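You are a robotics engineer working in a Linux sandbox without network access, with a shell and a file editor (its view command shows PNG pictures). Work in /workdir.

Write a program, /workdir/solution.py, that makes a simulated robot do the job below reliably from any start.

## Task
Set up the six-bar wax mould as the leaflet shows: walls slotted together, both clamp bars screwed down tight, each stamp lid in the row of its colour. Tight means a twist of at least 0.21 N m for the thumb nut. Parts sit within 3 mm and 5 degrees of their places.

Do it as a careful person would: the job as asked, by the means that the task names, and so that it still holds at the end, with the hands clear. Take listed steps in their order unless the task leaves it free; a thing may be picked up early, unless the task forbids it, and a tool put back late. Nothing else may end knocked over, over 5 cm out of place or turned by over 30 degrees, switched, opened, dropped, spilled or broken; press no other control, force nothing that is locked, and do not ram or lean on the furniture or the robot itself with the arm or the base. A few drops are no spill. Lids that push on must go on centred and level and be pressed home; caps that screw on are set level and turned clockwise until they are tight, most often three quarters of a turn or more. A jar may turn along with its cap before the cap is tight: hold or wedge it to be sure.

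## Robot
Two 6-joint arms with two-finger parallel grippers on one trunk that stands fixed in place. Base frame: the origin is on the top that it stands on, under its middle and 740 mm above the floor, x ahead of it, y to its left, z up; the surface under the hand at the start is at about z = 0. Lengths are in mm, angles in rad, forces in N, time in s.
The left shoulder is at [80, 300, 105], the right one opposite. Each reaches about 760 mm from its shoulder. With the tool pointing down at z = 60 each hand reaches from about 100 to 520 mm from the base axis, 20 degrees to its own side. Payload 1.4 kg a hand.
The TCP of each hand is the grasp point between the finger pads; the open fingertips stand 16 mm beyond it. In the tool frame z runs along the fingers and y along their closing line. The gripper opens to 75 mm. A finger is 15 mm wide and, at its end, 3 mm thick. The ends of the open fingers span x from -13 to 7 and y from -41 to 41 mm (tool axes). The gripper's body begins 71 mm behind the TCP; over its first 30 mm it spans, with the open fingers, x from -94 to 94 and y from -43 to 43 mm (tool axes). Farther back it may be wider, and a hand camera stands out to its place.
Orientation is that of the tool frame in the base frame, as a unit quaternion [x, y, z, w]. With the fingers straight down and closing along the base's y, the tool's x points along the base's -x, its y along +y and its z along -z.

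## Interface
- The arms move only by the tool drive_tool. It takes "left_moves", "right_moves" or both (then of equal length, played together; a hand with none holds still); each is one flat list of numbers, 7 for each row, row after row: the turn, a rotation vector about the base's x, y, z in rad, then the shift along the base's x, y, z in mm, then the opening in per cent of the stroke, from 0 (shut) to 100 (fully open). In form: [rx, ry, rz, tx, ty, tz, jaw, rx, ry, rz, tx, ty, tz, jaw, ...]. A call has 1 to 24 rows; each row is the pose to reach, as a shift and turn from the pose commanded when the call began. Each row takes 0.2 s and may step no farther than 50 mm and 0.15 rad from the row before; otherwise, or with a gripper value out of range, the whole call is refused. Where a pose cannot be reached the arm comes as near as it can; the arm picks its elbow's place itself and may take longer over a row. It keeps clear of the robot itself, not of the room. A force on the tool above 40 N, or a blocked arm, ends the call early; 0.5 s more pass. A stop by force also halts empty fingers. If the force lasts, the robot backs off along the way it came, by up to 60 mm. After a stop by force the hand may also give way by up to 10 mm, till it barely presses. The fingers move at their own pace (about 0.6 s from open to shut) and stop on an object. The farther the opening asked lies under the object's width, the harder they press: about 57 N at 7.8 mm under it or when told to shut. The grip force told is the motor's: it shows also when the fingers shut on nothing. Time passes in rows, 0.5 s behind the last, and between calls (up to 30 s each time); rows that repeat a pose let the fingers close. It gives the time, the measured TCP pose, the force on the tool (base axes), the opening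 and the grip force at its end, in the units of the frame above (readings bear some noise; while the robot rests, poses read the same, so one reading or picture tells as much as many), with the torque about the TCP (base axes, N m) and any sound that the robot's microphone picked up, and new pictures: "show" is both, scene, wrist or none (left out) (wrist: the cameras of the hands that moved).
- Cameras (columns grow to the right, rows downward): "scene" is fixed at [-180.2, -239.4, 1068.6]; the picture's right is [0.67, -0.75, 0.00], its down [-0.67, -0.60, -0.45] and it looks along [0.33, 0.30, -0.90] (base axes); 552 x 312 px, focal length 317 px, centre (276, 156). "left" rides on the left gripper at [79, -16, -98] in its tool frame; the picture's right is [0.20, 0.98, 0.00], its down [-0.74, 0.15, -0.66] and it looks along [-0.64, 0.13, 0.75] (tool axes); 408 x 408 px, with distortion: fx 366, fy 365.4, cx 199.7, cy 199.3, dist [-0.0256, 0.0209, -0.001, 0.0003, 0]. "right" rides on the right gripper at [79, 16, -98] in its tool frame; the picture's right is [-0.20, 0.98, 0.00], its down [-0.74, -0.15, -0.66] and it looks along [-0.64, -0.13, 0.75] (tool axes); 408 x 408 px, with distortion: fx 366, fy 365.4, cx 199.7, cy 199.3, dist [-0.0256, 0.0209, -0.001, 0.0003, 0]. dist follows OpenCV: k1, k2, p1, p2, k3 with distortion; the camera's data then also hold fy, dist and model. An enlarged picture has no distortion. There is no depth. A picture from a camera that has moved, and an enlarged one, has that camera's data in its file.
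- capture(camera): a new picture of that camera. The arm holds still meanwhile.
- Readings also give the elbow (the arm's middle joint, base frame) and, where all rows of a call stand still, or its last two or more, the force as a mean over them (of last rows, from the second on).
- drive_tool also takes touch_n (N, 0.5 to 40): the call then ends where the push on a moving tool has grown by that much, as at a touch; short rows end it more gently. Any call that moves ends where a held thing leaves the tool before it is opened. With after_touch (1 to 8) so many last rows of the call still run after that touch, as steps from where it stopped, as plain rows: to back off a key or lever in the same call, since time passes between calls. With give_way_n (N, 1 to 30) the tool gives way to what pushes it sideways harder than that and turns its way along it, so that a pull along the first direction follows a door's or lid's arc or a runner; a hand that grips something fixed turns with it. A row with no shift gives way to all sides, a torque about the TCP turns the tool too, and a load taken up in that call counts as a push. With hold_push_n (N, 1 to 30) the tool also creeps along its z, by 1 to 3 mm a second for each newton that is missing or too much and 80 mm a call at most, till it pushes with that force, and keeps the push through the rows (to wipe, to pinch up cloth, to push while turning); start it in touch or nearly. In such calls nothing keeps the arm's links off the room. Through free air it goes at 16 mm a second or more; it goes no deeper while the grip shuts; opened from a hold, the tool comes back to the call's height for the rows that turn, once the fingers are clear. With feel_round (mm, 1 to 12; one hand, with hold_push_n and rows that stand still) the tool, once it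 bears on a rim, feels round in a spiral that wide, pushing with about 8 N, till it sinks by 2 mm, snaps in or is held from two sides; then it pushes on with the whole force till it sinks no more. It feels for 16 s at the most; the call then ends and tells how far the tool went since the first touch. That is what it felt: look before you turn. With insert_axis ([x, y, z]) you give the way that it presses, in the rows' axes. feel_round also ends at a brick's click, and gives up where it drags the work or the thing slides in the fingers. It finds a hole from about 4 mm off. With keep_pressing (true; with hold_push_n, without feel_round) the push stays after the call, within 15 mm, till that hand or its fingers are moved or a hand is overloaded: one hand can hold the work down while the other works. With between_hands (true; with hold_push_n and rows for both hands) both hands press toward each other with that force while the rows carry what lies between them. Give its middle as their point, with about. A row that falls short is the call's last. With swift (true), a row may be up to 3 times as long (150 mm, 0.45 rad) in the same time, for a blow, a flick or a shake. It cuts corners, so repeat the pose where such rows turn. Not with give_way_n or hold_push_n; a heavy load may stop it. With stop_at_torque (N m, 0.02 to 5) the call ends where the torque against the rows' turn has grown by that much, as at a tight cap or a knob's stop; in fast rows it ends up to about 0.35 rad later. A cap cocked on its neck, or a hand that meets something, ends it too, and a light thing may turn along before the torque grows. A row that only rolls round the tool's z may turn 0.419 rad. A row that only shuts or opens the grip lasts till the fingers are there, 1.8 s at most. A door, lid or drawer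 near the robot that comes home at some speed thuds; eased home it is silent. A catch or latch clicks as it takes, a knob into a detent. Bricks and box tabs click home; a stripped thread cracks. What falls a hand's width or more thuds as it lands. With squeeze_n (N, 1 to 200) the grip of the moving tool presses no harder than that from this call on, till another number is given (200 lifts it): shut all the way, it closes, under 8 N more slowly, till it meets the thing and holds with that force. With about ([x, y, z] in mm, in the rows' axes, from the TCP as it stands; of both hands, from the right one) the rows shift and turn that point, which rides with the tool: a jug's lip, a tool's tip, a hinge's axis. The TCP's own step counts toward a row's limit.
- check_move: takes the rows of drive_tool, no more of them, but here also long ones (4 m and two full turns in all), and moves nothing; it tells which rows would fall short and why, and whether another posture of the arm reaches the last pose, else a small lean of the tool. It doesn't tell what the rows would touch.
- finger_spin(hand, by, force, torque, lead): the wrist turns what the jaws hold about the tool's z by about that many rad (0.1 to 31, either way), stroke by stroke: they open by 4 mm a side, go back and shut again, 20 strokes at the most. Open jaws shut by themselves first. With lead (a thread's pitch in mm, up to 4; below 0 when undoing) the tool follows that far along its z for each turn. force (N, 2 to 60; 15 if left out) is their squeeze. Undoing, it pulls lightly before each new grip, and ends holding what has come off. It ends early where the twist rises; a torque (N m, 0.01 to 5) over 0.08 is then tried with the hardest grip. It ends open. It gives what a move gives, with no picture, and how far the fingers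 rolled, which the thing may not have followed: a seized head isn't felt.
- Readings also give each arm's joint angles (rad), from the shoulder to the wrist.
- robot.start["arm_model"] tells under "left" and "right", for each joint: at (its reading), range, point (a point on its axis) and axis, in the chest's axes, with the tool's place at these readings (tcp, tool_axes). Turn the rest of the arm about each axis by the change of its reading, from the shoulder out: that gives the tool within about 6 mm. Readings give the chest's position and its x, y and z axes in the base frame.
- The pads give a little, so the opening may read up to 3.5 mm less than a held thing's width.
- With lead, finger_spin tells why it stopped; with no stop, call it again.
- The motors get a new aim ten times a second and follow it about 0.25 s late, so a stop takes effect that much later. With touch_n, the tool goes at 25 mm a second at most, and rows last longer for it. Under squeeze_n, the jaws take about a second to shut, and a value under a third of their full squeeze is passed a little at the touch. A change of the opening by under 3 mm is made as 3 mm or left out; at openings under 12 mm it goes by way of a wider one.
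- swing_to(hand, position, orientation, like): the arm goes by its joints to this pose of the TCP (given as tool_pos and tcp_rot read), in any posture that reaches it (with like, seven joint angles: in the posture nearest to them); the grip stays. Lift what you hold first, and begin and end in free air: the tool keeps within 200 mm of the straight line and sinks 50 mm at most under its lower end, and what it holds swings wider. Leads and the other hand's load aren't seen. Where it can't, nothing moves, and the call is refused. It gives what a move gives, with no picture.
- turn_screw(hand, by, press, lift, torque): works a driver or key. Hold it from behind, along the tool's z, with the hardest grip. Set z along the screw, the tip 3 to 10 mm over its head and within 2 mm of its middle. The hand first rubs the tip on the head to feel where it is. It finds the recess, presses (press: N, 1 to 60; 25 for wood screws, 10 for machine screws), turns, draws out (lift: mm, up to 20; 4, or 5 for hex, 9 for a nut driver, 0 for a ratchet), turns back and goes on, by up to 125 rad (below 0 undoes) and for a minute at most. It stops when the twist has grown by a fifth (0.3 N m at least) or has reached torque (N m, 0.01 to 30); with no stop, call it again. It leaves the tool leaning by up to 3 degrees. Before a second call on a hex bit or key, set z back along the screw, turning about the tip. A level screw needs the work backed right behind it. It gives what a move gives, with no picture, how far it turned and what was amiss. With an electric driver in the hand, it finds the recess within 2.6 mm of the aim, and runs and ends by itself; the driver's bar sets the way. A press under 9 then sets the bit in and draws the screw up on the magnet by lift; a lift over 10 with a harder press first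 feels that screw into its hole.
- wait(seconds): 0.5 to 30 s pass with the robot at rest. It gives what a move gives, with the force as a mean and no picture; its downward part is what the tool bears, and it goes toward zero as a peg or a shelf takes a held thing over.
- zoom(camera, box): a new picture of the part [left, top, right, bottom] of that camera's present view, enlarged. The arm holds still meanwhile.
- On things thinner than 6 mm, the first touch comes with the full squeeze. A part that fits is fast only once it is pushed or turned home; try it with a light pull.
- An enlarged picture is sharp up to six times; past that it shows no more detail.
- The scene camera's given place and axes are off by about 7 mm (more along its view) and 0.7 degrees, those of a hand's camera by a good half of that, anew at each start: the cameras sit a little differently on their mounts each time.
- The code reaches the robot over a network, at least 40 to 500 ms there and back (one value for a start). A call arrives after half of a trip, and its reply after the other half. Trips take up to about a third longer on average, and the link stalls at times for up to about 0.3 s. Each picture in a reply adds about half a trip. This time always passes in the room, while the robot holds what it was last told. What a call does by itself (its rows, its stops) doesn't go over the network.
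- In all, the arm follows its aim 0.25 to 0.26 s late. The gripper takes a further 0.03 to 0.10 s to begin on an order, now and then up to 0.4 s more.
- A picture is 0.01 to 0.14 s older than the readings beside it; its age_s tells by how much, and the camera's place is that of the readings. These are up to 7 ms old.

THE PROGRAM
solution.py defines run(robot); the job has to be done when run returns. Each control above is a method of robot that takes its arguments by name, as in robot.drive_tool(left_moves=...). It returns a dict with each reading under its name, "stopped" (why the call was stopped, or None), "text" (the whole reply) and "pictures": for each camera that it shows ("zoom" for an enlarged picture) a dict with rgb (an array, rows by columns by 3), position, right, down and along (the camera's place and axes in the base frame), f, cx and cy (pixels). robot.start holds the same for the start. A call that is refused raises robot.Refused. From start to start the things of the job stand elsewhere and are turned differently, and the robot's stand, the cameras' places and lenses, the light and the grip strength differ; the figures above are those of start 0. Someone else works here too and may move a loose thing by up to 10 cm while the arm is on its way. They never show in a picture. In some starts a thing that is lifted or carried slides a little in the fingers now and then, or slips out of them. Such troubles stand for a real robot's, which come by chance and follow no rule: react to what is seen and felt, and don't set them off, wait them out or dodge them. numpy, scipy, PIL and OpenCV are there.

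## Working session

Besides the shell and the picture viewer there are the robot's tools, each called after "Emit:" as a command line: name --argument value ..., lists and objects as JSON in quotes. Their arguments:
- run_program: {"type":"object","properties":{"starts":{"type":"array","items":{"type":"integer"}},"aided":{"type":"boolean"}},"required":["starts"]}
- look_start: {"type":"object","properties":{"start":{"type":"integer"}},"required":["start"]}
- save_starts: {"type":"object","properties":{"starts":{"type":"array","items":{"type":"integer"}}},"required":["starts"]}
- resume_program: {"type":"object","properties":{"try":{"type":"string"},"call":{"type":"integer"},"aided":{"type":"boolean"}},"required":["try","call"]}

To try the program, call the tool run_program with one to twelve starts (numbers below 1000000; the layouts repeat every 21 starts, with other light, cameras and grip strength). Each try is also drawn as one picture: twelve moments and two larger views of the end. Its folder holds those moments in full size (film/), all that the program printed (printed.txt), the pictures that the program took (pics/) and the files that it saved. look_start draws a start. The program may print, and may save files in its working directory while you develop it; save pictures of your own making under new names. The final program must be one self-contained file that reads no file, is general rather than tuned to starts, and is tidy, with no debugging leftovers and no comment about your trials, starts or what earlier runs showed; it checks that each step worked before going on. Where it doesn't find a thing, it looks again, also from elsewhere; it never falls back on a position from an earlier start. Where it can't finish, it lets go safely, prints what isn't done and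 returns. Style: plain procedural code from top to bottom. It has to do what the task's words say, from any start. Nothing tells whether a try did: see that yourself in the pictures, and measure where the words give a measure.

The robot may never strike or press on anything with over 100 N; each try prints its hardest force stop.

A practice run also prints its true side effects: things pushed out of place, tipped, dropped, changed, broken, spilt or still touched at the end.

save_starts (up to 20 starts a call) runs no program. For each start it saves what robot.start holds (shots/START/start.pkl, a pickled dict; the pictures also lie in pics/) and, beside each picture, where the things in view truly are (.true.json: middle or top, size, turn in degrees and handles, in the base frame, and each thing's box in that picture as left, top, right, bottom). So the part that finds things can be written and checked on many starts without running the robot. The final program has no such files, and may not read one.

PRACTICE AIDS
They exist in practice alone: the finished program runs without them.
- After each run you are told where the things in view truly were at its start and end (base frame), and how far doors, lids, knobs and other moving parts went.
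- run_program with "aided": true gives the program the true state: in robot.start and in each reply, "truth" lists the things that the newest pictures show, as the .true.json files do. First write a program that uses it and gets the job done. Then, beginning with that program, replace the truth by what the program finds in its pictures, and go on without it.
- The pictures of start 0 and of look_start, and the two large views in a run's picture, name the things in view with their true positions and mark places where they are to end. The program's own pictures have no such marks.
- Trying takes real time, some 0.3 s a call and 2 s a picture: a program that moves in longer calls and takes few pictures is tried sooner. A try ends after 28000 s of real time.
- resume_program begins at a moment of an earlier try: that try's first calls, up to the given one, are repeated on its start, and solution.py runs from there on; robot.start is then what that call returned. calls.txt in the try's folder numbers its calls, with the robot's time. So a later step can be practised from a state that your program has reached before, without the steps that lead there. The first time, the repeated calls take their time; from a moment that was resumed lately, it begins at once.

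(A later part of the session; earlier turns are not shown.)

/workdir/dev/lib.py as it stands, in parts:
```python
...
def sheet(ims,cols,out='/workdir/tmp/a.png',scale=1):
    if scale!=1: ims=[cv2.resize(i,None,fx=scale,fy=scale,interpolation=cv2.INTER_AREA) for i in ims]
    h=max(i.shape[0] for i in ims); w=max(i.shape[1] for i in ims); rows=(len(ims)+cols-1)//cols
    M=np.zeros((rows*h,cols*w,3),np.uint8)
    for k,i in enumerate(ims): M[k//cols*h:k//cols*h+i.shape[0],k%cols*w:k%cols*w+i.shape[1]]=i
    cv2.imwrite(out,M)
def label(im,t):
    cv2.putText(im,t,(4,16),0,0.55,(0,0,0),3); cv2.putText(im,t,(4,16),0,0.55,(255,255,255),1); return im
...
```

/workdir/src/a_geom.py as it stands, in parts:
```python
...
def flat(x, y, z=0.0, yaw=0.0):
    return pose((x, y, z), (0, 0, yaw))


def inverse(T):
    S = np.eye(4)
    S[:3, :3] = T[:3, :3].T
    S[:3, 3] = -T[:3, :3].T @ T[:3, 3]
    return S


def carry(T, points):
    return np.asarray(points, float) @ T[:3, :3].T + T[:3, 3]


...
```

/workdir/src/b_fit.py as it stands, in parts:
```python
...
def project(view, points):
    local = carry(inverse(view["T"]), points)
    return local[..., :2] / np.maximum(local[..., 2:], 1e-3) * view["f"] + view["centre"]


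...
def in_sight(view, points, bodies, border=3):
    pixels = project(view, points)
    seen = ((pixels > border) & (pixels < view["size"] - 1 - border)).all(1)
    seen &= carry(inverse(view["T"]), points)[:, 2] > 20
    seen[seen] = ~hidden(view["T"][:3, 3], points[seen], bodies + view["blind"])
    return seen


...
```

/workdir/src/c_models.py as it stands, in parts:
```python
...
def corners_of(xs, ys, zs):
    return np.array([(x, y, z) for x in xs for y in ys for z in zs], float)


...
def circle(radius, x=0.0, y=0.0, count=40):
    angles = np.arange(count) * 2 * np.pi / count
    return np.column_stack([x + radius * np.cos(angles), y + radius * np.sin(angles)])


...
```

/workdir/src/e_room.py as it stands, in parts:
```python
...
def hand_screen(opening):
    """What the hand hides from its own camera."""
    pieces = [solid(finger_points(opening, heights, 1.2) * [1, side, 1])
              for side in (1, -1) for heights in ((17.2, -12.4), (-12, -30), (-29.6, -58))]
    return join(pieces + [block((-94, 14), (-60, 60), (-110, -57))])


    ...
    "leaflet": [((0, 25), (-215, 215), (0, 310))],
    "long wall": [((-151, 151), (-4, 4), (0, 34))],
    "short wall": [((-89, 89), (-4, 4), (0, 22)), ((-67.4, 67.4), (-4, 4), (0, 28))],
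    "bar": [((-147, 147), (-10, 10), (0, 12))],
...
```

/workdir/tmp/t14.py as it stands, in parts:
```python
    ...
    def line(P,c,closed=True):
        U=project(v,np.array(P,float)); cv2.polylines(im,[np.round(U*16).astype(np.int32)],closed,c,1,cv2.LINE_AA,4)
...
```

Emit:
run_program --starts '[0,2,3,5,8,13,17,18,20,30]' --aided true

```text
start 0: the program ran to its end; ended at 115 s after 85 calls; force stops 0; side effects: none; picture: runs/013_start0/film.png
truly, at the start (base frame, mm): long mould wall middle [376.0, 412.0, 21.0], turned 0.0 degrees; long mould wall middle [376.0, 448.0, 21.0], turned 0.0 degrees; long mould wall middle [376.0, 484.0, 21.0], turned 0.0 degrees; short mould wall middle [195.0, 479.0, 14.0], turned 90.0 degrees; short mould wall middle [524.0, 248.0, 14.0], turned -86.0 degrees; short mould wall middle [376.0, 592.0, 18.0], turned 0.0 degrees; short mould wall middle [425.0, 728.0, 14.0], turned -38.0 degrees; clamp bar middle [207.0, 194.0, 6.0], turned -92.0 degrees; clamp bar middle [254.0, 187.0, 6.0], turned -90.0 degrees; stamp lid middle [465.0, -47.0, 16.0], turned -87.0 degrees; stamp lid middle [120.0, 108.0, 16.0], turned -74.0 degrees; stamp lid middle [308.0, -273.0, 16.0], turned 102.0 degrees; stamp lid middle [71.0, -137.0, 16.0], turned -152.0 degrees; stamp lid middle [339.0, -57.0, 16.0], turned -62.0 degrees; stamp lid middle [576.0, -173.0, 16.0], turned -131.0 degrees; thumb nut middle [417.0, -143.0, 9.0], turned 167.0 degrees
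truly, at the end (base frame, mm): long mould wall middle [376.0, 412.0, 21.0], turned 0.0 degrees; long mould wall middle [376.0, 448.0, 21.0], turned 0.0 degrees; long mould wall middle [376.0, 484.0, 21.0], turned 0.0 degrees; short mould wall middle [195.0, 479.0, 14.0], turned 90.0 degrees; short mould wall middle [524.0, 248.0, 14.0], turned -86.0 degrees; short mould wall middle [376.0, 592.0, 18.0], turned 0.0 degrees; short mould wall middle [425.0, 728.0, 14.0], turned -38.0 degrees; clamp bar middle [207.0, 194.0, 6.0], turned -92.0 degrees; clamp bar middle [254.0, 187.0, 6.0], turned -90.0 degrees; stamp lid middle [465.0, -47.0, 16.0], turned -87.0 degrees; stamp lid middle [120.0, 108.0, 16.0], turned -74.0 degrees; stamp lid middle [308.0, -273.0, 16.0], turned 102.0 degrees; stamp lid middle [71.0, -137.0, 16.0], turned -152.0 degrees; stamp lid middle [339.0, -57.0, 16.0], turned -62.0 degrees; stamp lid middle [576.0, -173.0, 16.0], turned -131.0 degrees; thumb nut middle [417.0, -143.0, 9.0], turned 167.0 degrees

start 2: the program ran to its end; ended at 118 s after 85 calls; force stops 0; side effects: none; picture: runs/013_start2/film.png
truly, at the start (base frame, mm): long mould wall middle [376.0, 412.0, 21.0], turned 0.0 degrees; long mould wall middle [376.0, 448.0, 21.0], turned 0.0 degrees; long mould wall middle [376.0, 484.0, 21.0], turned 0.0 degrees; short mould wall middle [376.0, 520.0, 18.0], turned 0.0 degrees; short mould wall middle [334.0, 374.0, 14.0], turned -178.0 degrees; short mould wall middle [468.0, 714.0, 14.0], turned 32.0 degrees; short mould wall middle [376.0, 628.0, 18.0], turned 0.0 degrees; clamp bar middle [162.0, 313.0, 6.0], turned 98.0 degrees; clamp bar middle [251.0, 155.0, 6.0], turned 101.0 degrees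; stamp lid middle [621.0, -146.0, 16.0], turned 83.0 degrees; stamp lid middle [281.0, -281.0, 16.0], turned -79.0 degrees; stamp lid middle [141.0, -92.0, 16.0], turned 75.0 degrees; stamp lid middle [296.0, -135.0, 16.0], turned 2.0 degrees; stamp lid middle [468.0, -89.0, 16.0], turned -26.0 degrees; stamp lid middle [405.0, -217.0, 16.0], turned -66.0 degrees; thumb nut middle [365.0, -62.0, 9.0], turned 174.0 degrees
truly, at the end (base frame, mm): long mould wall middle [376.0, 412.0, 21.0], turned 0.0 degrees; long mould wall middle [376.0, 448.0, 21.0], turned 0.0 degrees; long mould wall middle [376.0, 484.0, 21.0], turned 0.0 degrees; short mould wall middle [376.0, 520.0, 18.0], turned 0.0 degrees; short mould wall middle [334.0, 374.0, 14.0], turned -178.0 degrees; short mould wall middle [468.0, 714.0, 14.0], turned 32.0 degrees; short mould wall middle [376.0, 628.0, 18.0], turned 0.0 degrees; clamp bar middle [162.0, 313.0, 6.0], turned 98.0 degrees; clamp bar middle [251.0, 155.0, 6.0], turned 101.0 degrees; stamp lid middle [621.0, -146.0, 16.0], turned 83.0 degrees; stamp lid middle [141.0, -92.0, 16.0], turned 75.0 degrees; stamp lid middle [296.0, -135.0, 16.0], turned 2.0 degrees; stamp lid middle [468.0, -89.0, 16.0], turned -26.0 degrees; stamp lid middle [405.0, -217.0, 16.0], turned -66.0 degrees; thumb nut middle [365.0, -62.0, 9.0], turned 174.0 degrees; thumb nut middle [109.0, 72.0, 9.0], turned -163.0 degrees

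start 3: the program ran to its end; ended at 136 s after 85 calls; force stops 0; side effects: none; picture: runs/013_start3/film.png
truly, at the start (base frame, mm): long mould wall middle [376.0, 412.0, 21.0], turned 0.0 degrees; long mould wall middle [376.0, 448.0, 21.0], turned 0.0 degrees; long mould wall middle [376.0, 484.0, 21.0], turned 0.0 degrees; short mould wall middle [437.0, 698.0, 14.0], turned 168.0 degrees; short mould wall middle [376.0, 556.0, 18.0], turned 0.0 degrees; short mould wall middle [376.0, 592.0, 18.0], turned 0.0 degrees; short mould wall middle [376.0, 628.0, 18.0], turned 0.0 degrees; clamp bar middle [206.0, 195.0, 6.0], turned -91.0 degrees; clamp bar middle [261.0, 136.0, 6.0], turned -87.0 degrees; stamp lid middle [501.0, -60.0, 16.0], turned -110.0 degrees; stamp lid middle [197.0, -259.0, 16.0], turned -112.0 degrees; stamp lid middle [374.0, -191.0, 16.0], turned -105.0 degrees; stamp lid middle [193.0, -129.0, 16.0], turned -148.0 degrees; stamp lid middle [362.0, -41.0, 16.0], turned -111.0 degrees; stamp lid middle [540.0, -205.0, 16.0], turned 159.0 degrees; thumb nut middle [199.0, -28.0, 9.0], turned -54.0 degrees
truly, at the end (base frame, mm): long mould wall middle [376.0, 412.0, 21.0], turned 0.0 degrees; long mould wall middle [376.0, 448.0, 21.0], turned 0.0 degrees; long mould wall middle [376.0, 484.0, 21.0], turned 0.0 degrees; short mould wall middle [437.0, 698.0, 14.0], turned 168.0 degrees; short mould wall middle [376.0, 556.0, 18.0], turned 0.0 degrees; short mould wall middle [376.0, 592.0, 18.0], turned 0.0 degrees; short mould wall middle [376.0, 628.0, 18.0], turned 0.0 degrees; clamp bar middle [206.0, 195.0, 6.0], turned -91.0 degrees; clamp bar middle [261.0, 136.0, 6.0], turned -87.0 degrees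; stamp lid middle [501.0, -60.0, 16.0], turned -110.0 degrees; stamp lid middle [374.0, -191.0, 16.0], turned -105.0 degrees; stamp lid middle [193.0, -129.0, 16.0], turned -148.0 degrees; stamp lid middle [362.0, -41.0, 16.0], turned -111.0 degrees; stamp lid middle [540.0, -205.0, 16.0], turned 159.0 degrees; thumb nut middle [199.0, -28.0, 9.0], turned -54.0 degrees; thumb nut middle [129.0, 151.0, 9.0], turned -148.0 degrees

start 5: the program ran to its end; ended at 120 s after 84 calls; force stops 0; side effects: none; picture: runs/013_start5/film.png
truly, at the start (base frame, mm): long mould wall middle [376.0, 212.0, 21.0], turned 0.0 degrees; long mould wall middle [376.0, 248.0, 21.0], turned 0.0 degrees; long mould wall middle [376.0, 284.0, 21.0], turned 0.0 degrees; short mould wall middle [376.0, 320.0, 18.0], turned 0.0 degrees; short mould wall middle [376.0, 356.0, 18.0], turned 0.0 degrees; short mould wall middle [376.0, 392.0, 18.0], turned 0.0 degrees; short mould wall middle [309.0, 551.0, 14.0], turned -154.0 degrees; clamp bar middle [134.0, 58.0, 6.0], turned 98.0 degrees; clamp bar middle [262.0, -17.0, 6.0], turned -91.0 degrees; stamp lid middle [598.0, -287.0, 16.0], turned 47.0 degrees; stamp lid middle [324.0, -483.0, 16.0], turned 160.0 degrees; stamp lid middle [422.0, -386.0, 16.0], turned -2.0 degrees; stamp lid middle [323.0, -230.0, 16.0], turned 146.0 degrees; stamp lid middle [461.0, -257.0, 16.0], turned -120.0 degrees; stamp lid middle [482.0, -492.0, 16.0], turned -176.0 degrees; thumb nut middle [234.0, -316.0, 9.0], turned -130.0 degrees
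truly, at the end (base frame, mm): long mould wall middle [376.0, 212.0, 21.0], turned 0.0 degrees; long mould wall middle [376.0, 248.0, 21.0], turned 0.0 degrees; long mould wall middle [376.0, 284.0, 21.0], turned 0.0 degrees; short mould wall middle [376.0, 320.0, 18.0], turned 0.0 degrees; short mould wall middle [376.0, 356.0, 18.0], turned 0.0 degrees; short mould wall middle [376.0, 392.0, 18.0], turned 0.0 degrees; short mould wall middle [309.0, 551.0, 14.0], turned -154.0 degrees; clamp bar middle [134.0, 58.0, 6.0], turned 98.0 degrees; clamp bar middle [262.0, -17.0, 6.0], turned -91.0 degrees; stamp lid middle [598.0, -287.0, 16.0], turned 47.0 degrees; stamp lid middle [324.0, -483.0, 16.0], turned 160.0 degrees; stamp lid middle [422.0, -386.0, 16.0], turned -2.0 degrees; stamp lid middle [323.0, -230.0, 16.0], turned 146.0 degrees; stamp lid middle [482.0, -492.0, 16.0], turned -176.0 degrees; thumb nut middle [234.0, -316.0, 9.0], turned -130.0 degrees
left 520.0 300.0 True met 0.80 n 103 off 2.7 [-0.78  2.93  0.27] [-0.36  0.24  0.23]
left 290.0 300.0 True met 0.80 n 131 off 0.6 [-1.07 -0.35 -1.16] [ 0.07  0.03 -0.09]

start 8: the program ran to its end; ended at 125 s after 85 calls; force stops 0; side effects: none; picture: runs/013_start8/film.png
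truly, at the start (base frame, mm): long mould wall middle [376.0, 412.0, 21.0], turned 0.0 degrees; long mould wall middle [376.0, 448.0, 21.0], turned 0.0 degrees; long mould wall middle [376.0, 484.0, 21.0], turned 0.0 degrees; short mould wall middle [397.0, 707.0, 14.0], turned 140.0 degrees; short mould wall middle [376.0, 556.0, 18.0], turned 0.0 degrees; short mould wall middle [376.0, 592.0, 18.0], turned 0.0 degrees; short mould wall middle [376.0, 628.0, 18.0], turned 0.0 degrees; clamp bar middle [119.0, 65.0, 6.0], turned 89.0 degrees; clamp bar middle [248.0, 220.0, 6.0], turned -90.0 degrees; stamp lid middle [494.0, -27.0, 16.0], turned -82.0 degrees; stamp lid middle [347.0, -161.0, 16.0], turned -166.0 degrees; stamp lid middle [315.0, -261.0, 16.0], turned -2.0 degrees; stamp lid middle [274.0, -35.0, 16.0], turned -16.0 degrees; stamp lid middle [378.0, -22.0, 16.0], turned 102.0 degrees; stamp lid middle [646.0, -90.0, 16.0], turned -5.0 degrees; thumb nut middle [183.0, -169.0, 9.0], turned 4.0 degrees
truly, at the end (base frame, mm): long mould wall middle [376.0, 412.0, 21.0], turned 0.0 degrees; long mould wall middle [376.0, 448.0, 21.0], turned 0.0 degrees; long mould wall middle [376.0, 484.0, 21.0], turned 0.0 degrees; short mould wall middle [397.0, 707.0, 14.0], turned 140.0 degrees; short mould wall middle [376.0, 556.0, 18.0], turned 0.0 degrees; short mould wall middle [376.0, 592.0, 18.0], turned 0.0 degrees; short mould wall middle [376.0, 628.0, 18.0], turned 0.0 degrees; clamp bar middle [119.0, 65.0, 6.0], turned 89.0 degrees; clamp bar middle [248.0, 220.0, 6.0], turned -90.0 degrees; stamp lid middle [494.0, -27.0, 16.0], turned -82.0 degrees; stamp lid middle [347.0, -161.0, 16.0], turned -166.0 degrees; stamp lid middle [274.0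, -35.0, 16.0], turned -16.0 degrees; stamp lid middle [378.0, -22.0, 16.0], turned 102.0 degrees; stamp lid middle [646.0, -90.0, 16.0], turned -5.0 degrees; thumb nut middle [183.0, -169.0, 9.0], turned 4.0 degrees; thumb nut middle [470.0, -134.0, 9.0], turned -117.0 degrees
right 370.0 250 True met 0.80 n 681 off 2.2 [ 0.67  3.64 -0.37] [ 0.07  0.11 -0.12]

start 13: the program ran to its end; ended at 160 s after 104 calls; force stops 0; side effects: none; picture: runs/013_start13/film.png
truly, at the start (base frame, mm): long mould wall middle [326.0, 362.0, 21.0], turned 0.0 degrees; long mould wall middle [326.0, 398.0, 21.0], turned 0.0 degrees; long mould wall middle [326.0, 434.0, 21.0], turned 0.0 degrees; short mould wall middle [326.0, 470.0, 18.0], turned 0.0 degrees; short mould wall middle [326.0, 506.0, 18.0], turned 0.0 degrees; short mould wall middle [326.0, 542.0, 18.0], turned 0.0 degrees; short mould wall middle [170.0, 633.0, 14.0], turned -143.0 degrees; clamp bar middle [148.0, 162.0, 6.0], turned -86.0 degrees; clamp bar middle [205.0, 172.0, 6.0], turned -90.0 degrees; stamp lid middle [458.0, -129.0, 16.0], turned 146.0 degrees; stamp lid middle [37.0, -125.0, 16.0], turned 135.0 degrees; stamp lid middle [333.0, -358.0, 16.0], turned -166.0 degrees; stamp lid middle [336.0, -100.0, 16.0], turned 179.0 degrees; stamp lid middle [199.0, -122.0, 16.0], turned -151.0 degrees; stamp lid middle [467.0, -300.0, 16.0], turned 15.0 degrees; thumb nut middle [130.0, -25.0, 9.0], turned -113.0 degrees
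truly, at the end (base frame, mm): long mould wall middle [326.0, 362.0, 21.0], turned 0.0 degrees; long mould wall middle [326.0, 398.0, 21.0], turned 0.0 degrees; long mould wall middle [326.0, 434.0, 21.0], turned 0.0 degrees; short mould wall middle [326.0, 470.0, 18.0], turned 0.0 degrees; short mould wall middle [326.0, 506.0, 18.0], turned 0.0 degrees; short mould wall middle [326.0, 542.0, 18.0], turned 0.0 degrees; short mould wall middle [170.0, 633.0, 14.0], turned -143.0 degrees; clamp bar middle [148.0, 162.0, 6.0], turned -86.0 degrees; clamp bar middle [205.0, 172.0, 6.0], turned -90.0 degrees; stamp lid middle [458.0, -129.0, 16.0], turned 146.0 degrees; stamp lid middle [37.0, -125.0, 16.0], turned 135.0 degrees; stamp lid middle [333.0, -358.0, 16.0], turned -166.0 degrees; stamp lid middle [336.0, -100.0, 16.0], turned 179.0 degrees; stamp lid middle [199.0, -122.0, 16.0], turned -151.0 degrees; stamp lid middle [467.0, -300.0, 16.0], turned 15.0 degrees; thumb nut middle [32.0, 155.0, 9.0], turned 104.0 degrees
left -102.63455967290591 137.36544032709406 False met 0.00 n 0 off 0.0 [0. 0. 0.] [-0. -0. -0.]

start 17: the program ran to its end; ended at 180 s after 98 calls; force stops 0; side effects: none; picture: runs/013_start17/film.png
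truly, at the start (base frame, mm): long mould wall middle [276.0, 212.0, 21.0], turned 0.0 degrees; long mould wall middle [276.0, 248.0, 21.0], turned 0.0 degrees; long mould wall middle [276.0, 284.0, 21.0], turned 0.0 degrees; short mould wall middle [276.0, 320.0, 18.0], turned 0.0 degrees; short mould wall middle [276.0, 356.0, 18.0], turned 0.0 degrees; short mould wall middle [276.0, 392.0, 18.0], turned 0.0 degrees; short mould wall middle [212.0, 485.0, 14.0], turned 21.0 degrees; clamp bar middle [87.0, -3.0, 6.0], turned -83.0 degrees; clamp bar middle [156.0, 19.0, 6.0], turned -87.0 degrees; stamp lid middle [398.0, -229.0, 16.0], turned -91.0 degrees; stamp lid middle [200.0, -515.0, 16.0], turned -153.0 degrees; stamp lid middle [366.0, -356.0, 16.0], turned -167.0 degrees; stamp lid middle [219.0, -411.0, 16.0], turned -161.0 degrees; stamp lid middle [320.0, -229.0, 16.0], turned -86.0 degrees; stamp lid middle [540.0, -401.0, 16.0], turned 68.0 degrees; thumb nut middle [-2.0, -168.0, 9.0], turned 110.0 degrees
truly, at the end (base frame, mm): long mould wall middle [276.0, 212.0, 21.0], turned 0.0 degrees; long mould wall middle [276.0, 248.0, 21.0], turned 0.0 degrees; long mould wall middle [276.0, 284.0, 21.0], turned 0.0 degrees; short mould wall middle [276.0, 320.0, 18.0], turned 0.0 degrees; short mould wall middle [276.0, 356.0, 18.0], turned 0.0 degrees; short mould wall middle [276.0, 392.0, 18.0], turned 0.0 degrees; short mould wall middle [212.0, 485.0, 14.0], turned 21.0 degrees; clamp bar middle [87.0, -3.0, 6.0], turned -83.0 degrees; clamp bar middle [156.0, 19.0, 6.0], turned -87.0 degrees; stamp lid middle [398.0, -229.0, 16.0], turned -91.0 degrees; stamp lid middle [200.0, -515.0, 16.0], turned -153.0 degrees; stamp lid middle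 [366.0, -356.0, 16.0], turned -167.0 degrees; stamp lid middle [219.0, -411.0, 16.0], turned -161.0 degrees; stamp lid middle [320.0, -229.0, 16.0], turned -86.0 degrees; stamp lid middle [540.0, -401.0, 16.0], turned 68.0 degrees; thumb nut middle [-2.0, -168.0, 9.0], turned 110.0 degrees
left 290.0 300.0 True met 0.73 n 153 off 1.0 [-0.9   0.44 -2.35] [0.18 0.17 0.04]

start 18: the program ran to its end; ended at 125 s after 79 calls; force stops 0; side effects: none; picture: runs/013_start18/film.png
truly, at the start (base frame, mm): long mould wall middle [376.0, 512.0, 21.0], turned 0.0 degrees; long mould wall middle [376.0, 548.0, 21.0], turned 0.0 degrees; long mould wall middle [376.0, 584.0, 21.0], turned 0.0 degrees; short mould wall middle [376.0, 620.0, 18.0], turned 0.0 degrees; short mould wall middle [464.0, 842.0, 14.0], turned 131.0 degrees; short mould wall middle [376.0, 692.0, 18.0], turned 0.0 degrees; short mould wall middle [376.0, 728.0, 18.0], turned 0.0 degrees; clamp bar middle [126.0, 467.0, 6.0], turned -175.0 degrees; clamp bar middle [254.0, 237.0, 6.0], turned 95.0 degrees; stamp lid middle [511.0, -16.0, 16.0], turned 6.0 degrees; stamp lid middle [231.0, -161.0, 16.0], turned -156.0 degrees; stamp lid middle [353.0, -154.0, 16.0], turned -73.0 degrees; stamp lid middle [230.0, -13.0, 16.0], turned -38.0 degrees; stamp lid middle [134.0, 126.0, 16.0], turned -109.0 degrees; stamp lid middle [644.0, -59.0, 16.0], turned 139.0 degrees; thumb nut middle [339.0, 25.0, 9.0], turned 130.0 degrees
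truly, at the end (base frame, mm): long mould wall middle [376.0, 512.0, 21.0], turned 0.0 degrees; long mould wall middle [376.0, 548.0, 21.0], turned 0.0 degrees; long mould wall middle [376.0, 584.0, 21.0], turned 0.0 degrees; short mould wall middle [376.0, 620.0, 18.0], turned 0.0 degrees; short mould wall middle [464.0, 842.0, 14.0], turned 131.0 degrees; short mould wall middle [376.0, 692.0, 18.0], turned 0.0 degrees; short mould wall middle [376.0, 728.0, 18.0], turned 0.0 degrees; clamp bar middle [126.0, 467.0, 6.0], turned -175.0 degrees; clamp bar middle [254.0, 237.0, 6.0], turned 95.0 degrees; stamp lid middle [511.0, -16.0, 16.0], turned 6.0 degrees; stamp lid middle [231.0, -161.0, 16.0], turned -156.0 degrees; stamp lid middle [353.0, -154.0, 16.0], turned -73.0 degrees; stamp lid middle [230.0, -13.0, 16.0], turned -38.0 degrees; stamp lid middle [134.0, 126.0, 16.0], turned -109.0 degrees; stamp lid middle [644.0, -59.0, 16.0], turned 139.0 degrees; thumb nut middle [339.0, 25.0, 9.0], turned 130.0 degrees
left 367.8000789250748 641.8466197196013 True met 0.68 n 128 off 1.9 [ 1.17  3.39 -3.35] [0.34 0.15 0.19]

start 20: the program ran to its end; ended at 129 s after 84 calls; force stops 0; side effects: none; picture: runs/013_start20/film.png
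truly, at the start (base frame, mm): long mould wall middle [376.0, 212.0, 21.0], turned 0.0 degrees; long mould wall middle [376.0, 248.0, 21.0], turned 0.0 degrees; long mould wall middle [376.0, 284.0, 21.0], turned 0.0 degrees; short mould wall middle [376.0, 320.0, 18.0], turned 0.0 degrees; short mould wall middle [376.0, 356.0, 18.0], turned 0.0 degrees; short mould wall middle [415.0, 508.0, 14.0], turned -141.0 degrees; short mould wall middle [376.0, 428.0, 18.0], turned 0.0 degrees; clamp bar middle [198.0, 11.0, 6.0], turned -91.0 degrees; clamp bar middle [247.0, 4.0, 6.0], turned -89.0 degrees; stamp lid middle [475.0, -258.0, 16.0], turned -91.0 degrees; stamp lid middle [362.0, -360.0, 16.0], turned -4.0 degrees; stamp lid middle [203.0, -288.0, 16.0], turned 19.0 degrees; stamp lid middle [309.0, -245.0, 16.0], turned -80.0 degrees; stamp lid middle [393.0, -250.0, 16.0], turned -90.0 degrees; stamp lid middle [501.0, -428.0, 16.0], turned -179.0 degrees; thumb nut middle [128.0, -68.0, 9.0], turned -81.0 degrees
truly, at the end (base frame, mm): long mould wall middle [376.0, 212.0, 21.0], turned 0.0 degrees; long mould wall middle [376.0, 248.0, 21.0], turned 0.0 degrees; long mould wall middle [376.0, 284.0, 21.0], turned 0.0 degrees; short mould wall middle [376.0, 320.0, 18.0], turned 0.0 degrees; short mould wall middle [376.0, 356.0, 18.0], turned 0.0 degrees; short mould wall middle [415.0, 508.0, 14.0], turned -141.0 degrees; short mould wall middle [376.0, 428.0, 18.0], turned 0.0 degrees; clamp bar middle [198.0, 11.0, 6.0], turned -91.0 degrees; clamp bar middle [247.0, 4.0, 6.0], turned -89.0 degrees; stamp lid middle [475.0, -258.0, 16.0], turned -91.0 degrees; stamp lid middle [362.0, -360.0, 16.0], turned -4.0 degrees; stamp lid middle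 [203.0, -288.0, 16.0], turned 19.0 degrees; stamp lid middle [309.0, -245.0, 16.0], turned -80.0 degrees; stamp lid middle [393.0, -250.0, 16.0], turned -90.0 degrees; stamp lid middle [501.0, -428.0, 16.0], turned -179.0 degrees; thumb nut middle [128.0, -68.0, 9.0], turned -81.0 degrees

start 30: the program ran to its end; ended at 124 s after 84 calls; force stops 0; side effects: none; picture: runs/013_start30/film.png
truly, at the start (base frame, mm): long mould wall middle [376.0, 212.0, 21.0], turned 0.0 degrees; long mould wall middle [376.0, 248.0, 21.0], turned 0.0 degrees; long mould wall middle [376.0, 284.0, 21.0], turned 0.0 degrees; short mould wall middle [376.0, 320.0, 18.0], turned 0.0 degrees; short mould wall middle [147.0, 155.0, 14.0], turned 73.0 degrees; short mould wall middle [376.0, 392.0, 18.0], turned 0.0 degrees; short mould wall middle [376.0, 428.0, 18.0], turned 0.0 degrees; clamp bar middle [215.0, 22.0, 6.0], turned -90.0 degrees; clamp bar middle [262.0, 8.0, 6.0], turned -91.0 degrees; stamp lid middle [283.0, -416.0, 16.0], turned -177.0 degrees; stamp lid middle [162.0, -383.0, 16.0], turned -173.0 degrees; stamp lid middle [520.0, -389.0, 16.0], turned -75.0 degrees; stamp lid middle [257.0, -214.0, 16.0], turned -41.0 degrees; stamp lid middle [379.0, -235.0, 16.0], turned -88.0 degrees; stamp lid middle [529.0, -273.0, 16.0], turned 91.0 degrees; thumb nut middle [58.0, -173.0, 9.0], turned -145.0 degrees
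truly, at the end (base frame, mm): long mould wall middle [376.0, 212.0, 21.0], turned 0.0 degrees; long mould wall middle [376.0, 248.0, 21.0], turned 0.0 degrees; long mould wall middle [376.0, 284.0, 21.0], turned 0.0 degrees; short mould wall middle [376.0, 320.0, 18.0], turned 0.0 degrees; short mould wall middle [147.0, 155.0, 14.0], turned 73.0 degrees; short mould wall middle [376.0, 392.0, 18.0], turned 0.0 degrees; short mould wall middle [376.0, 428.0, 18.0], turned 0.0 degrees; clamp bar middle [215.0, 22.0, 6.0], turned -90.0 degrees; clamp bar middle [262.0, 8.0, 6.0], turned -91.0 degrees; stamp lid middle [283.0, -416.0, 16.0], turned -177.0 degrees; stamp lid middle [162.0, -383.0, 16.0], turned -173.0 degrees; stamp lid middle [520.0, -389.0, 16.0], turned -75.0 degrees; stamp lid middle [257.0, -214.0, 16.0], turned -41.0 degrees; stamp lid middle [529.0, -273.0, 16.0], turned 91.0 degrees; thumb nut middle [58.0, -173.0, 9.0], turned -145.0 degrees; thumb nut middle [121.0, 22.0, 9.0], turned -90.0 degrees
```

```bash
cd /workdir; cat >> dev/lib.py <<'E'
def survey_views(s,run='013'):
    out=pickle.load(open(f'/workdir/runs/{run}_start{s}/views.pkl','rb')); V=[]
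    for o in out:
        rgb=o['rgb']; tone=40*np.log(cv2.GaussianBlur(rgb.astype(np.float32),(0,0),0.6)+25)
        V.append(dict(o,tone=tone,size=np.array([408,408]),blind=[(hand_screen(75),o['tool'])]))
    return V
E
cat > tmp/t18.py <<'E'
import sys; sys.path.insert(0,'dev')
from lib import *
V=survey_views(0)
sheet([label(v['rgb'][:,:,::-1].copy(),'%s %d %d'%(v['hand'],*v['target'])) for v in V],6,scale=0.7)
print(V[0]['truth'][:3])
E
python3 tmp/t18.py
```

```text
[{'name': 'long mould wall', 'centre': [376.0, 412.0, 21.0], 'size': [302.0, 8.0, 34.0], 'yaw': 0.0, 'tilt': 0, 'foot_top_z': [4.0, 38.0]}, {'name': 'long mould wall', 'centre': [376.0, 448.0, 21.0], 'size': [302.0, 8.0, 34.0], 'yaw': 0.0, 'tilt': 0, 'foot_top_z': [4.0, 38.0]}, {'name': 'long mould wall', 'centre': [376.0, 484.0, 21.0], 'size': [302.0, 8.0, 34.0], 'yaw': 0.0, 'tilt': 0, 'foot_top_z': [4.0, 38.0]}]
```

View /workdir/tmp/a.png

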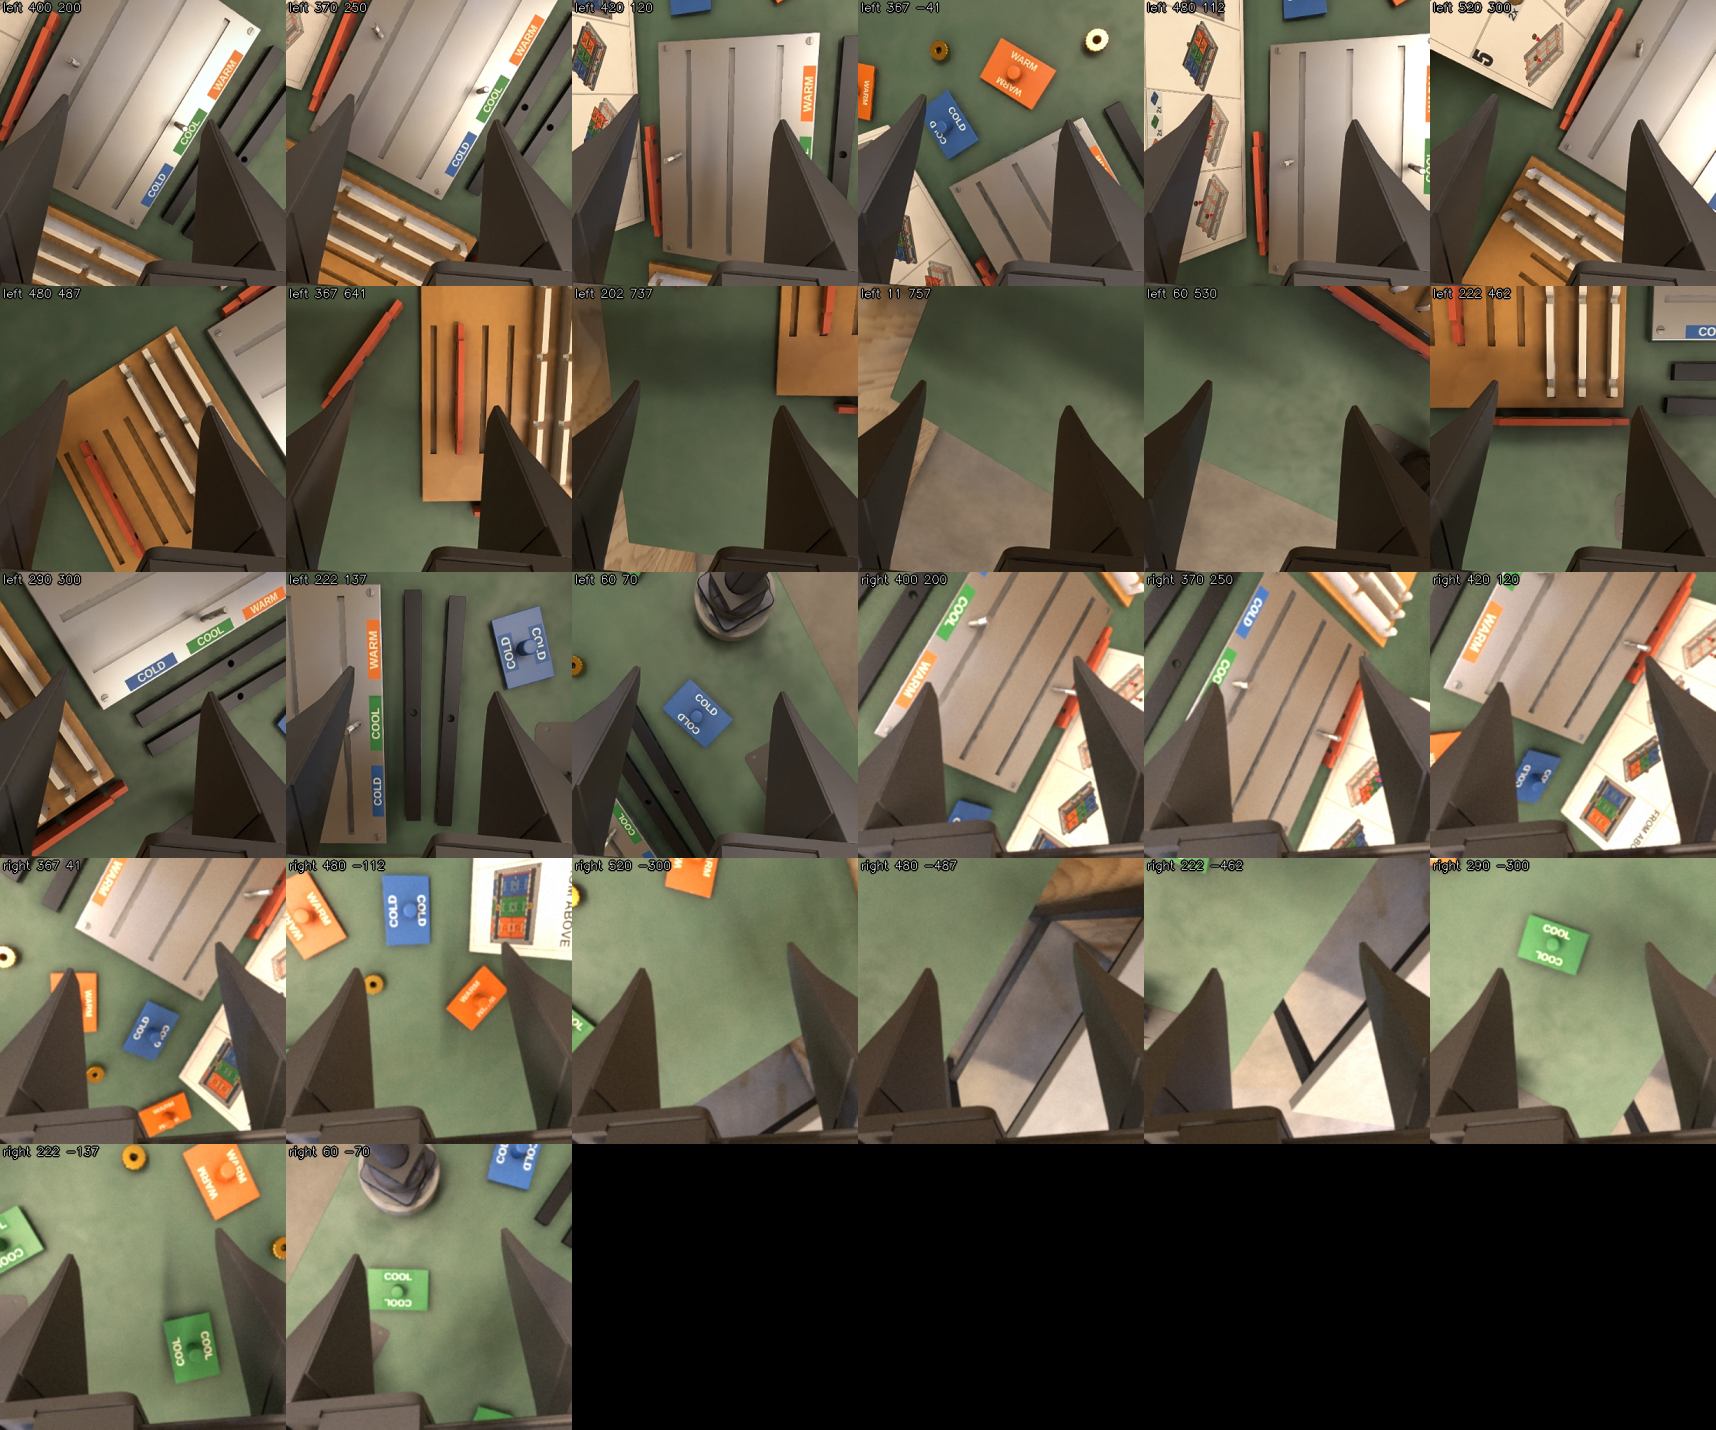

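```bash
cd /workdir; cat >> dev/lib.py <<'E'
KIND={'long mould wall':'long wall','short mould wall':'short wall','clamp bar':'bar','thumb nut':'nut','stamp lid':'lid'}
def true_things(V):
    T={}
    for v in V:
        for t in v['truth']: T[(t['name'],tuple(t['centre']))]=t
    S=V[0]['plate']@inverse(flat(*V[0]['true_plate']))
    return [dict(kind=KIND[t['name']],T=S@flat(*t['centre'][:2],t['foot_top_z'][0],t['yaw']*DEG)) for t in T.values()]
E
cat > tmp/t19.py <<'E'
import sys; sys.path.insert(0,'dev')
from lib import *
g=lambda xs,ys,z:corners_of(xs,ys,[z]); ls=np.linspace
TOP={'long wall':g(ls(-125,125,30),[0],34),'short wall':g(ls(-60,60,20),[0],28),'bar':g(ls(-140,140,30),[-5,5],12),'nut':np.array([(*p,17) for p in circle(9.5,count=16)]),
 'lid':np.vstack([g([-38,-30,30,38],ls(-25,25,5),10)]),'plate':g([-90,-30,30,90],ls(-140,140,8),16)}
im=np.full((900,1500,3),255,np.uint8); cols={'long wall':(200,0,200),'short wall':(0,0,255),'bar':(0,0,0),'nut':(0,200,200),'lid':(255,100,0),'plate':(150,150,150),'table':(0,200,0),'rack':(0,80,140)}
for s in [0,2,3,5,8,13,17,18,20,30]:
    V=survey_views(s); TT=true_things(V); print(s,len(TT),end=' ')
    for h in HANDS:
      W=[v for v in V if v['hand']==h]
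      px=np.vstack([v['rgb'][:150].reshape(-1,3) for v in W]).astype(float)+3; L=np.log(px); u=L[:,0]-L[:,1]; w=L[:,2]-L[:,1]
      m=(u<-.04)&(w<-.1)&(u>-.5); tab=np.median(L[m],0); print(h,np.exp(tab).round(),round(tab[0]-tab[1],2),round(tab[2]-tab[1],2),end=' ')
      def put(k,c):
        c=np.log(c+3.)-tab
        cv2.circle(im,(int(300+250*(c[0]-c[1])),int(400-350*(c[2]-c[1]))),2,cols[k],-1)
        cv2.circle(im,(int(1050+250*(c[0]-c[1])),int(500-250*c[1])),2,cols[k],-1)
      for v in W:
        for t in TT+[dict(kind='plate',T=v['plate'])]:
            P=carry(t['T'],TOP[t['kind']]); ok=in_sight(v,P,[])
            if ok.mean()>.5:
                U=project(v,P[ok]).round().astype(int); put(t['kind'],np.median(v['rgb'][U[:,1],U[:,0]],0))
        for k,P in (('rack',carry(v['plate'],g([-150,100],[300,350,400],10))),('table',carry(v['plate'],g([-350,100],[-650,600],0)))):
            P=P[in_sight(v,P,[])]
            for U in project(v,P).round().astype(int): put(k,v['rgb'][U[1]-1:U[1]+2,U[0]-1:U[0]+2].mean((0,1)))
    print()
for x in (300,1050):
    for k in range(-4,9): cv2.line(im,(x+int(62.5*k),890),(x+int(62.5*k),900),(0,0,0))
cv2.imwrite('tmp/a.png',im)
E
python3 tmp/t19.py
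```

```text
0 16 left [81. 89. 67.] -0.09 -0.28 right [132. 144. 110.] -0.09 -0.27 
2 16 left [79. 84. 60.] -0.06 -0.34 right [85. 92. 65.] -0.08 -0.35 
3 16 left [79. 86. 61.] -0.08 -0.34 right [107. 116.  88.] -0.08 -0.28 
5 16 left [101. 109.  83.] -0.08 -0.27 right [ 93. 107.  81.] -0.14 -0.28 
8 16 left [64. 69. 52.] -0.08 -0.28 right [80. 89. 70.] -0.11 -0.24 
13 17 left [85. 91. 66.] -0.07 -0.32 right [89. 95. 70.] -0.07 -0.31 
17 16 left [90. 96. 73.] -0.06 -0.27 right [ 96. 104.  76.] -0.08 -0.31 
18 16 left [75. 80. 58.] -0.06 -0.32 right [108. 116.  84.] -0.07 -0.32 
20 16 left [74. 82. 62.] -0.1 -0.28 right [83. 91. 69.] -0.09 -0.28 
30 16 left [73. 79. 58.] -0.08 -0.31 right [82. 89. 64.] -0.08 -0.33 
```

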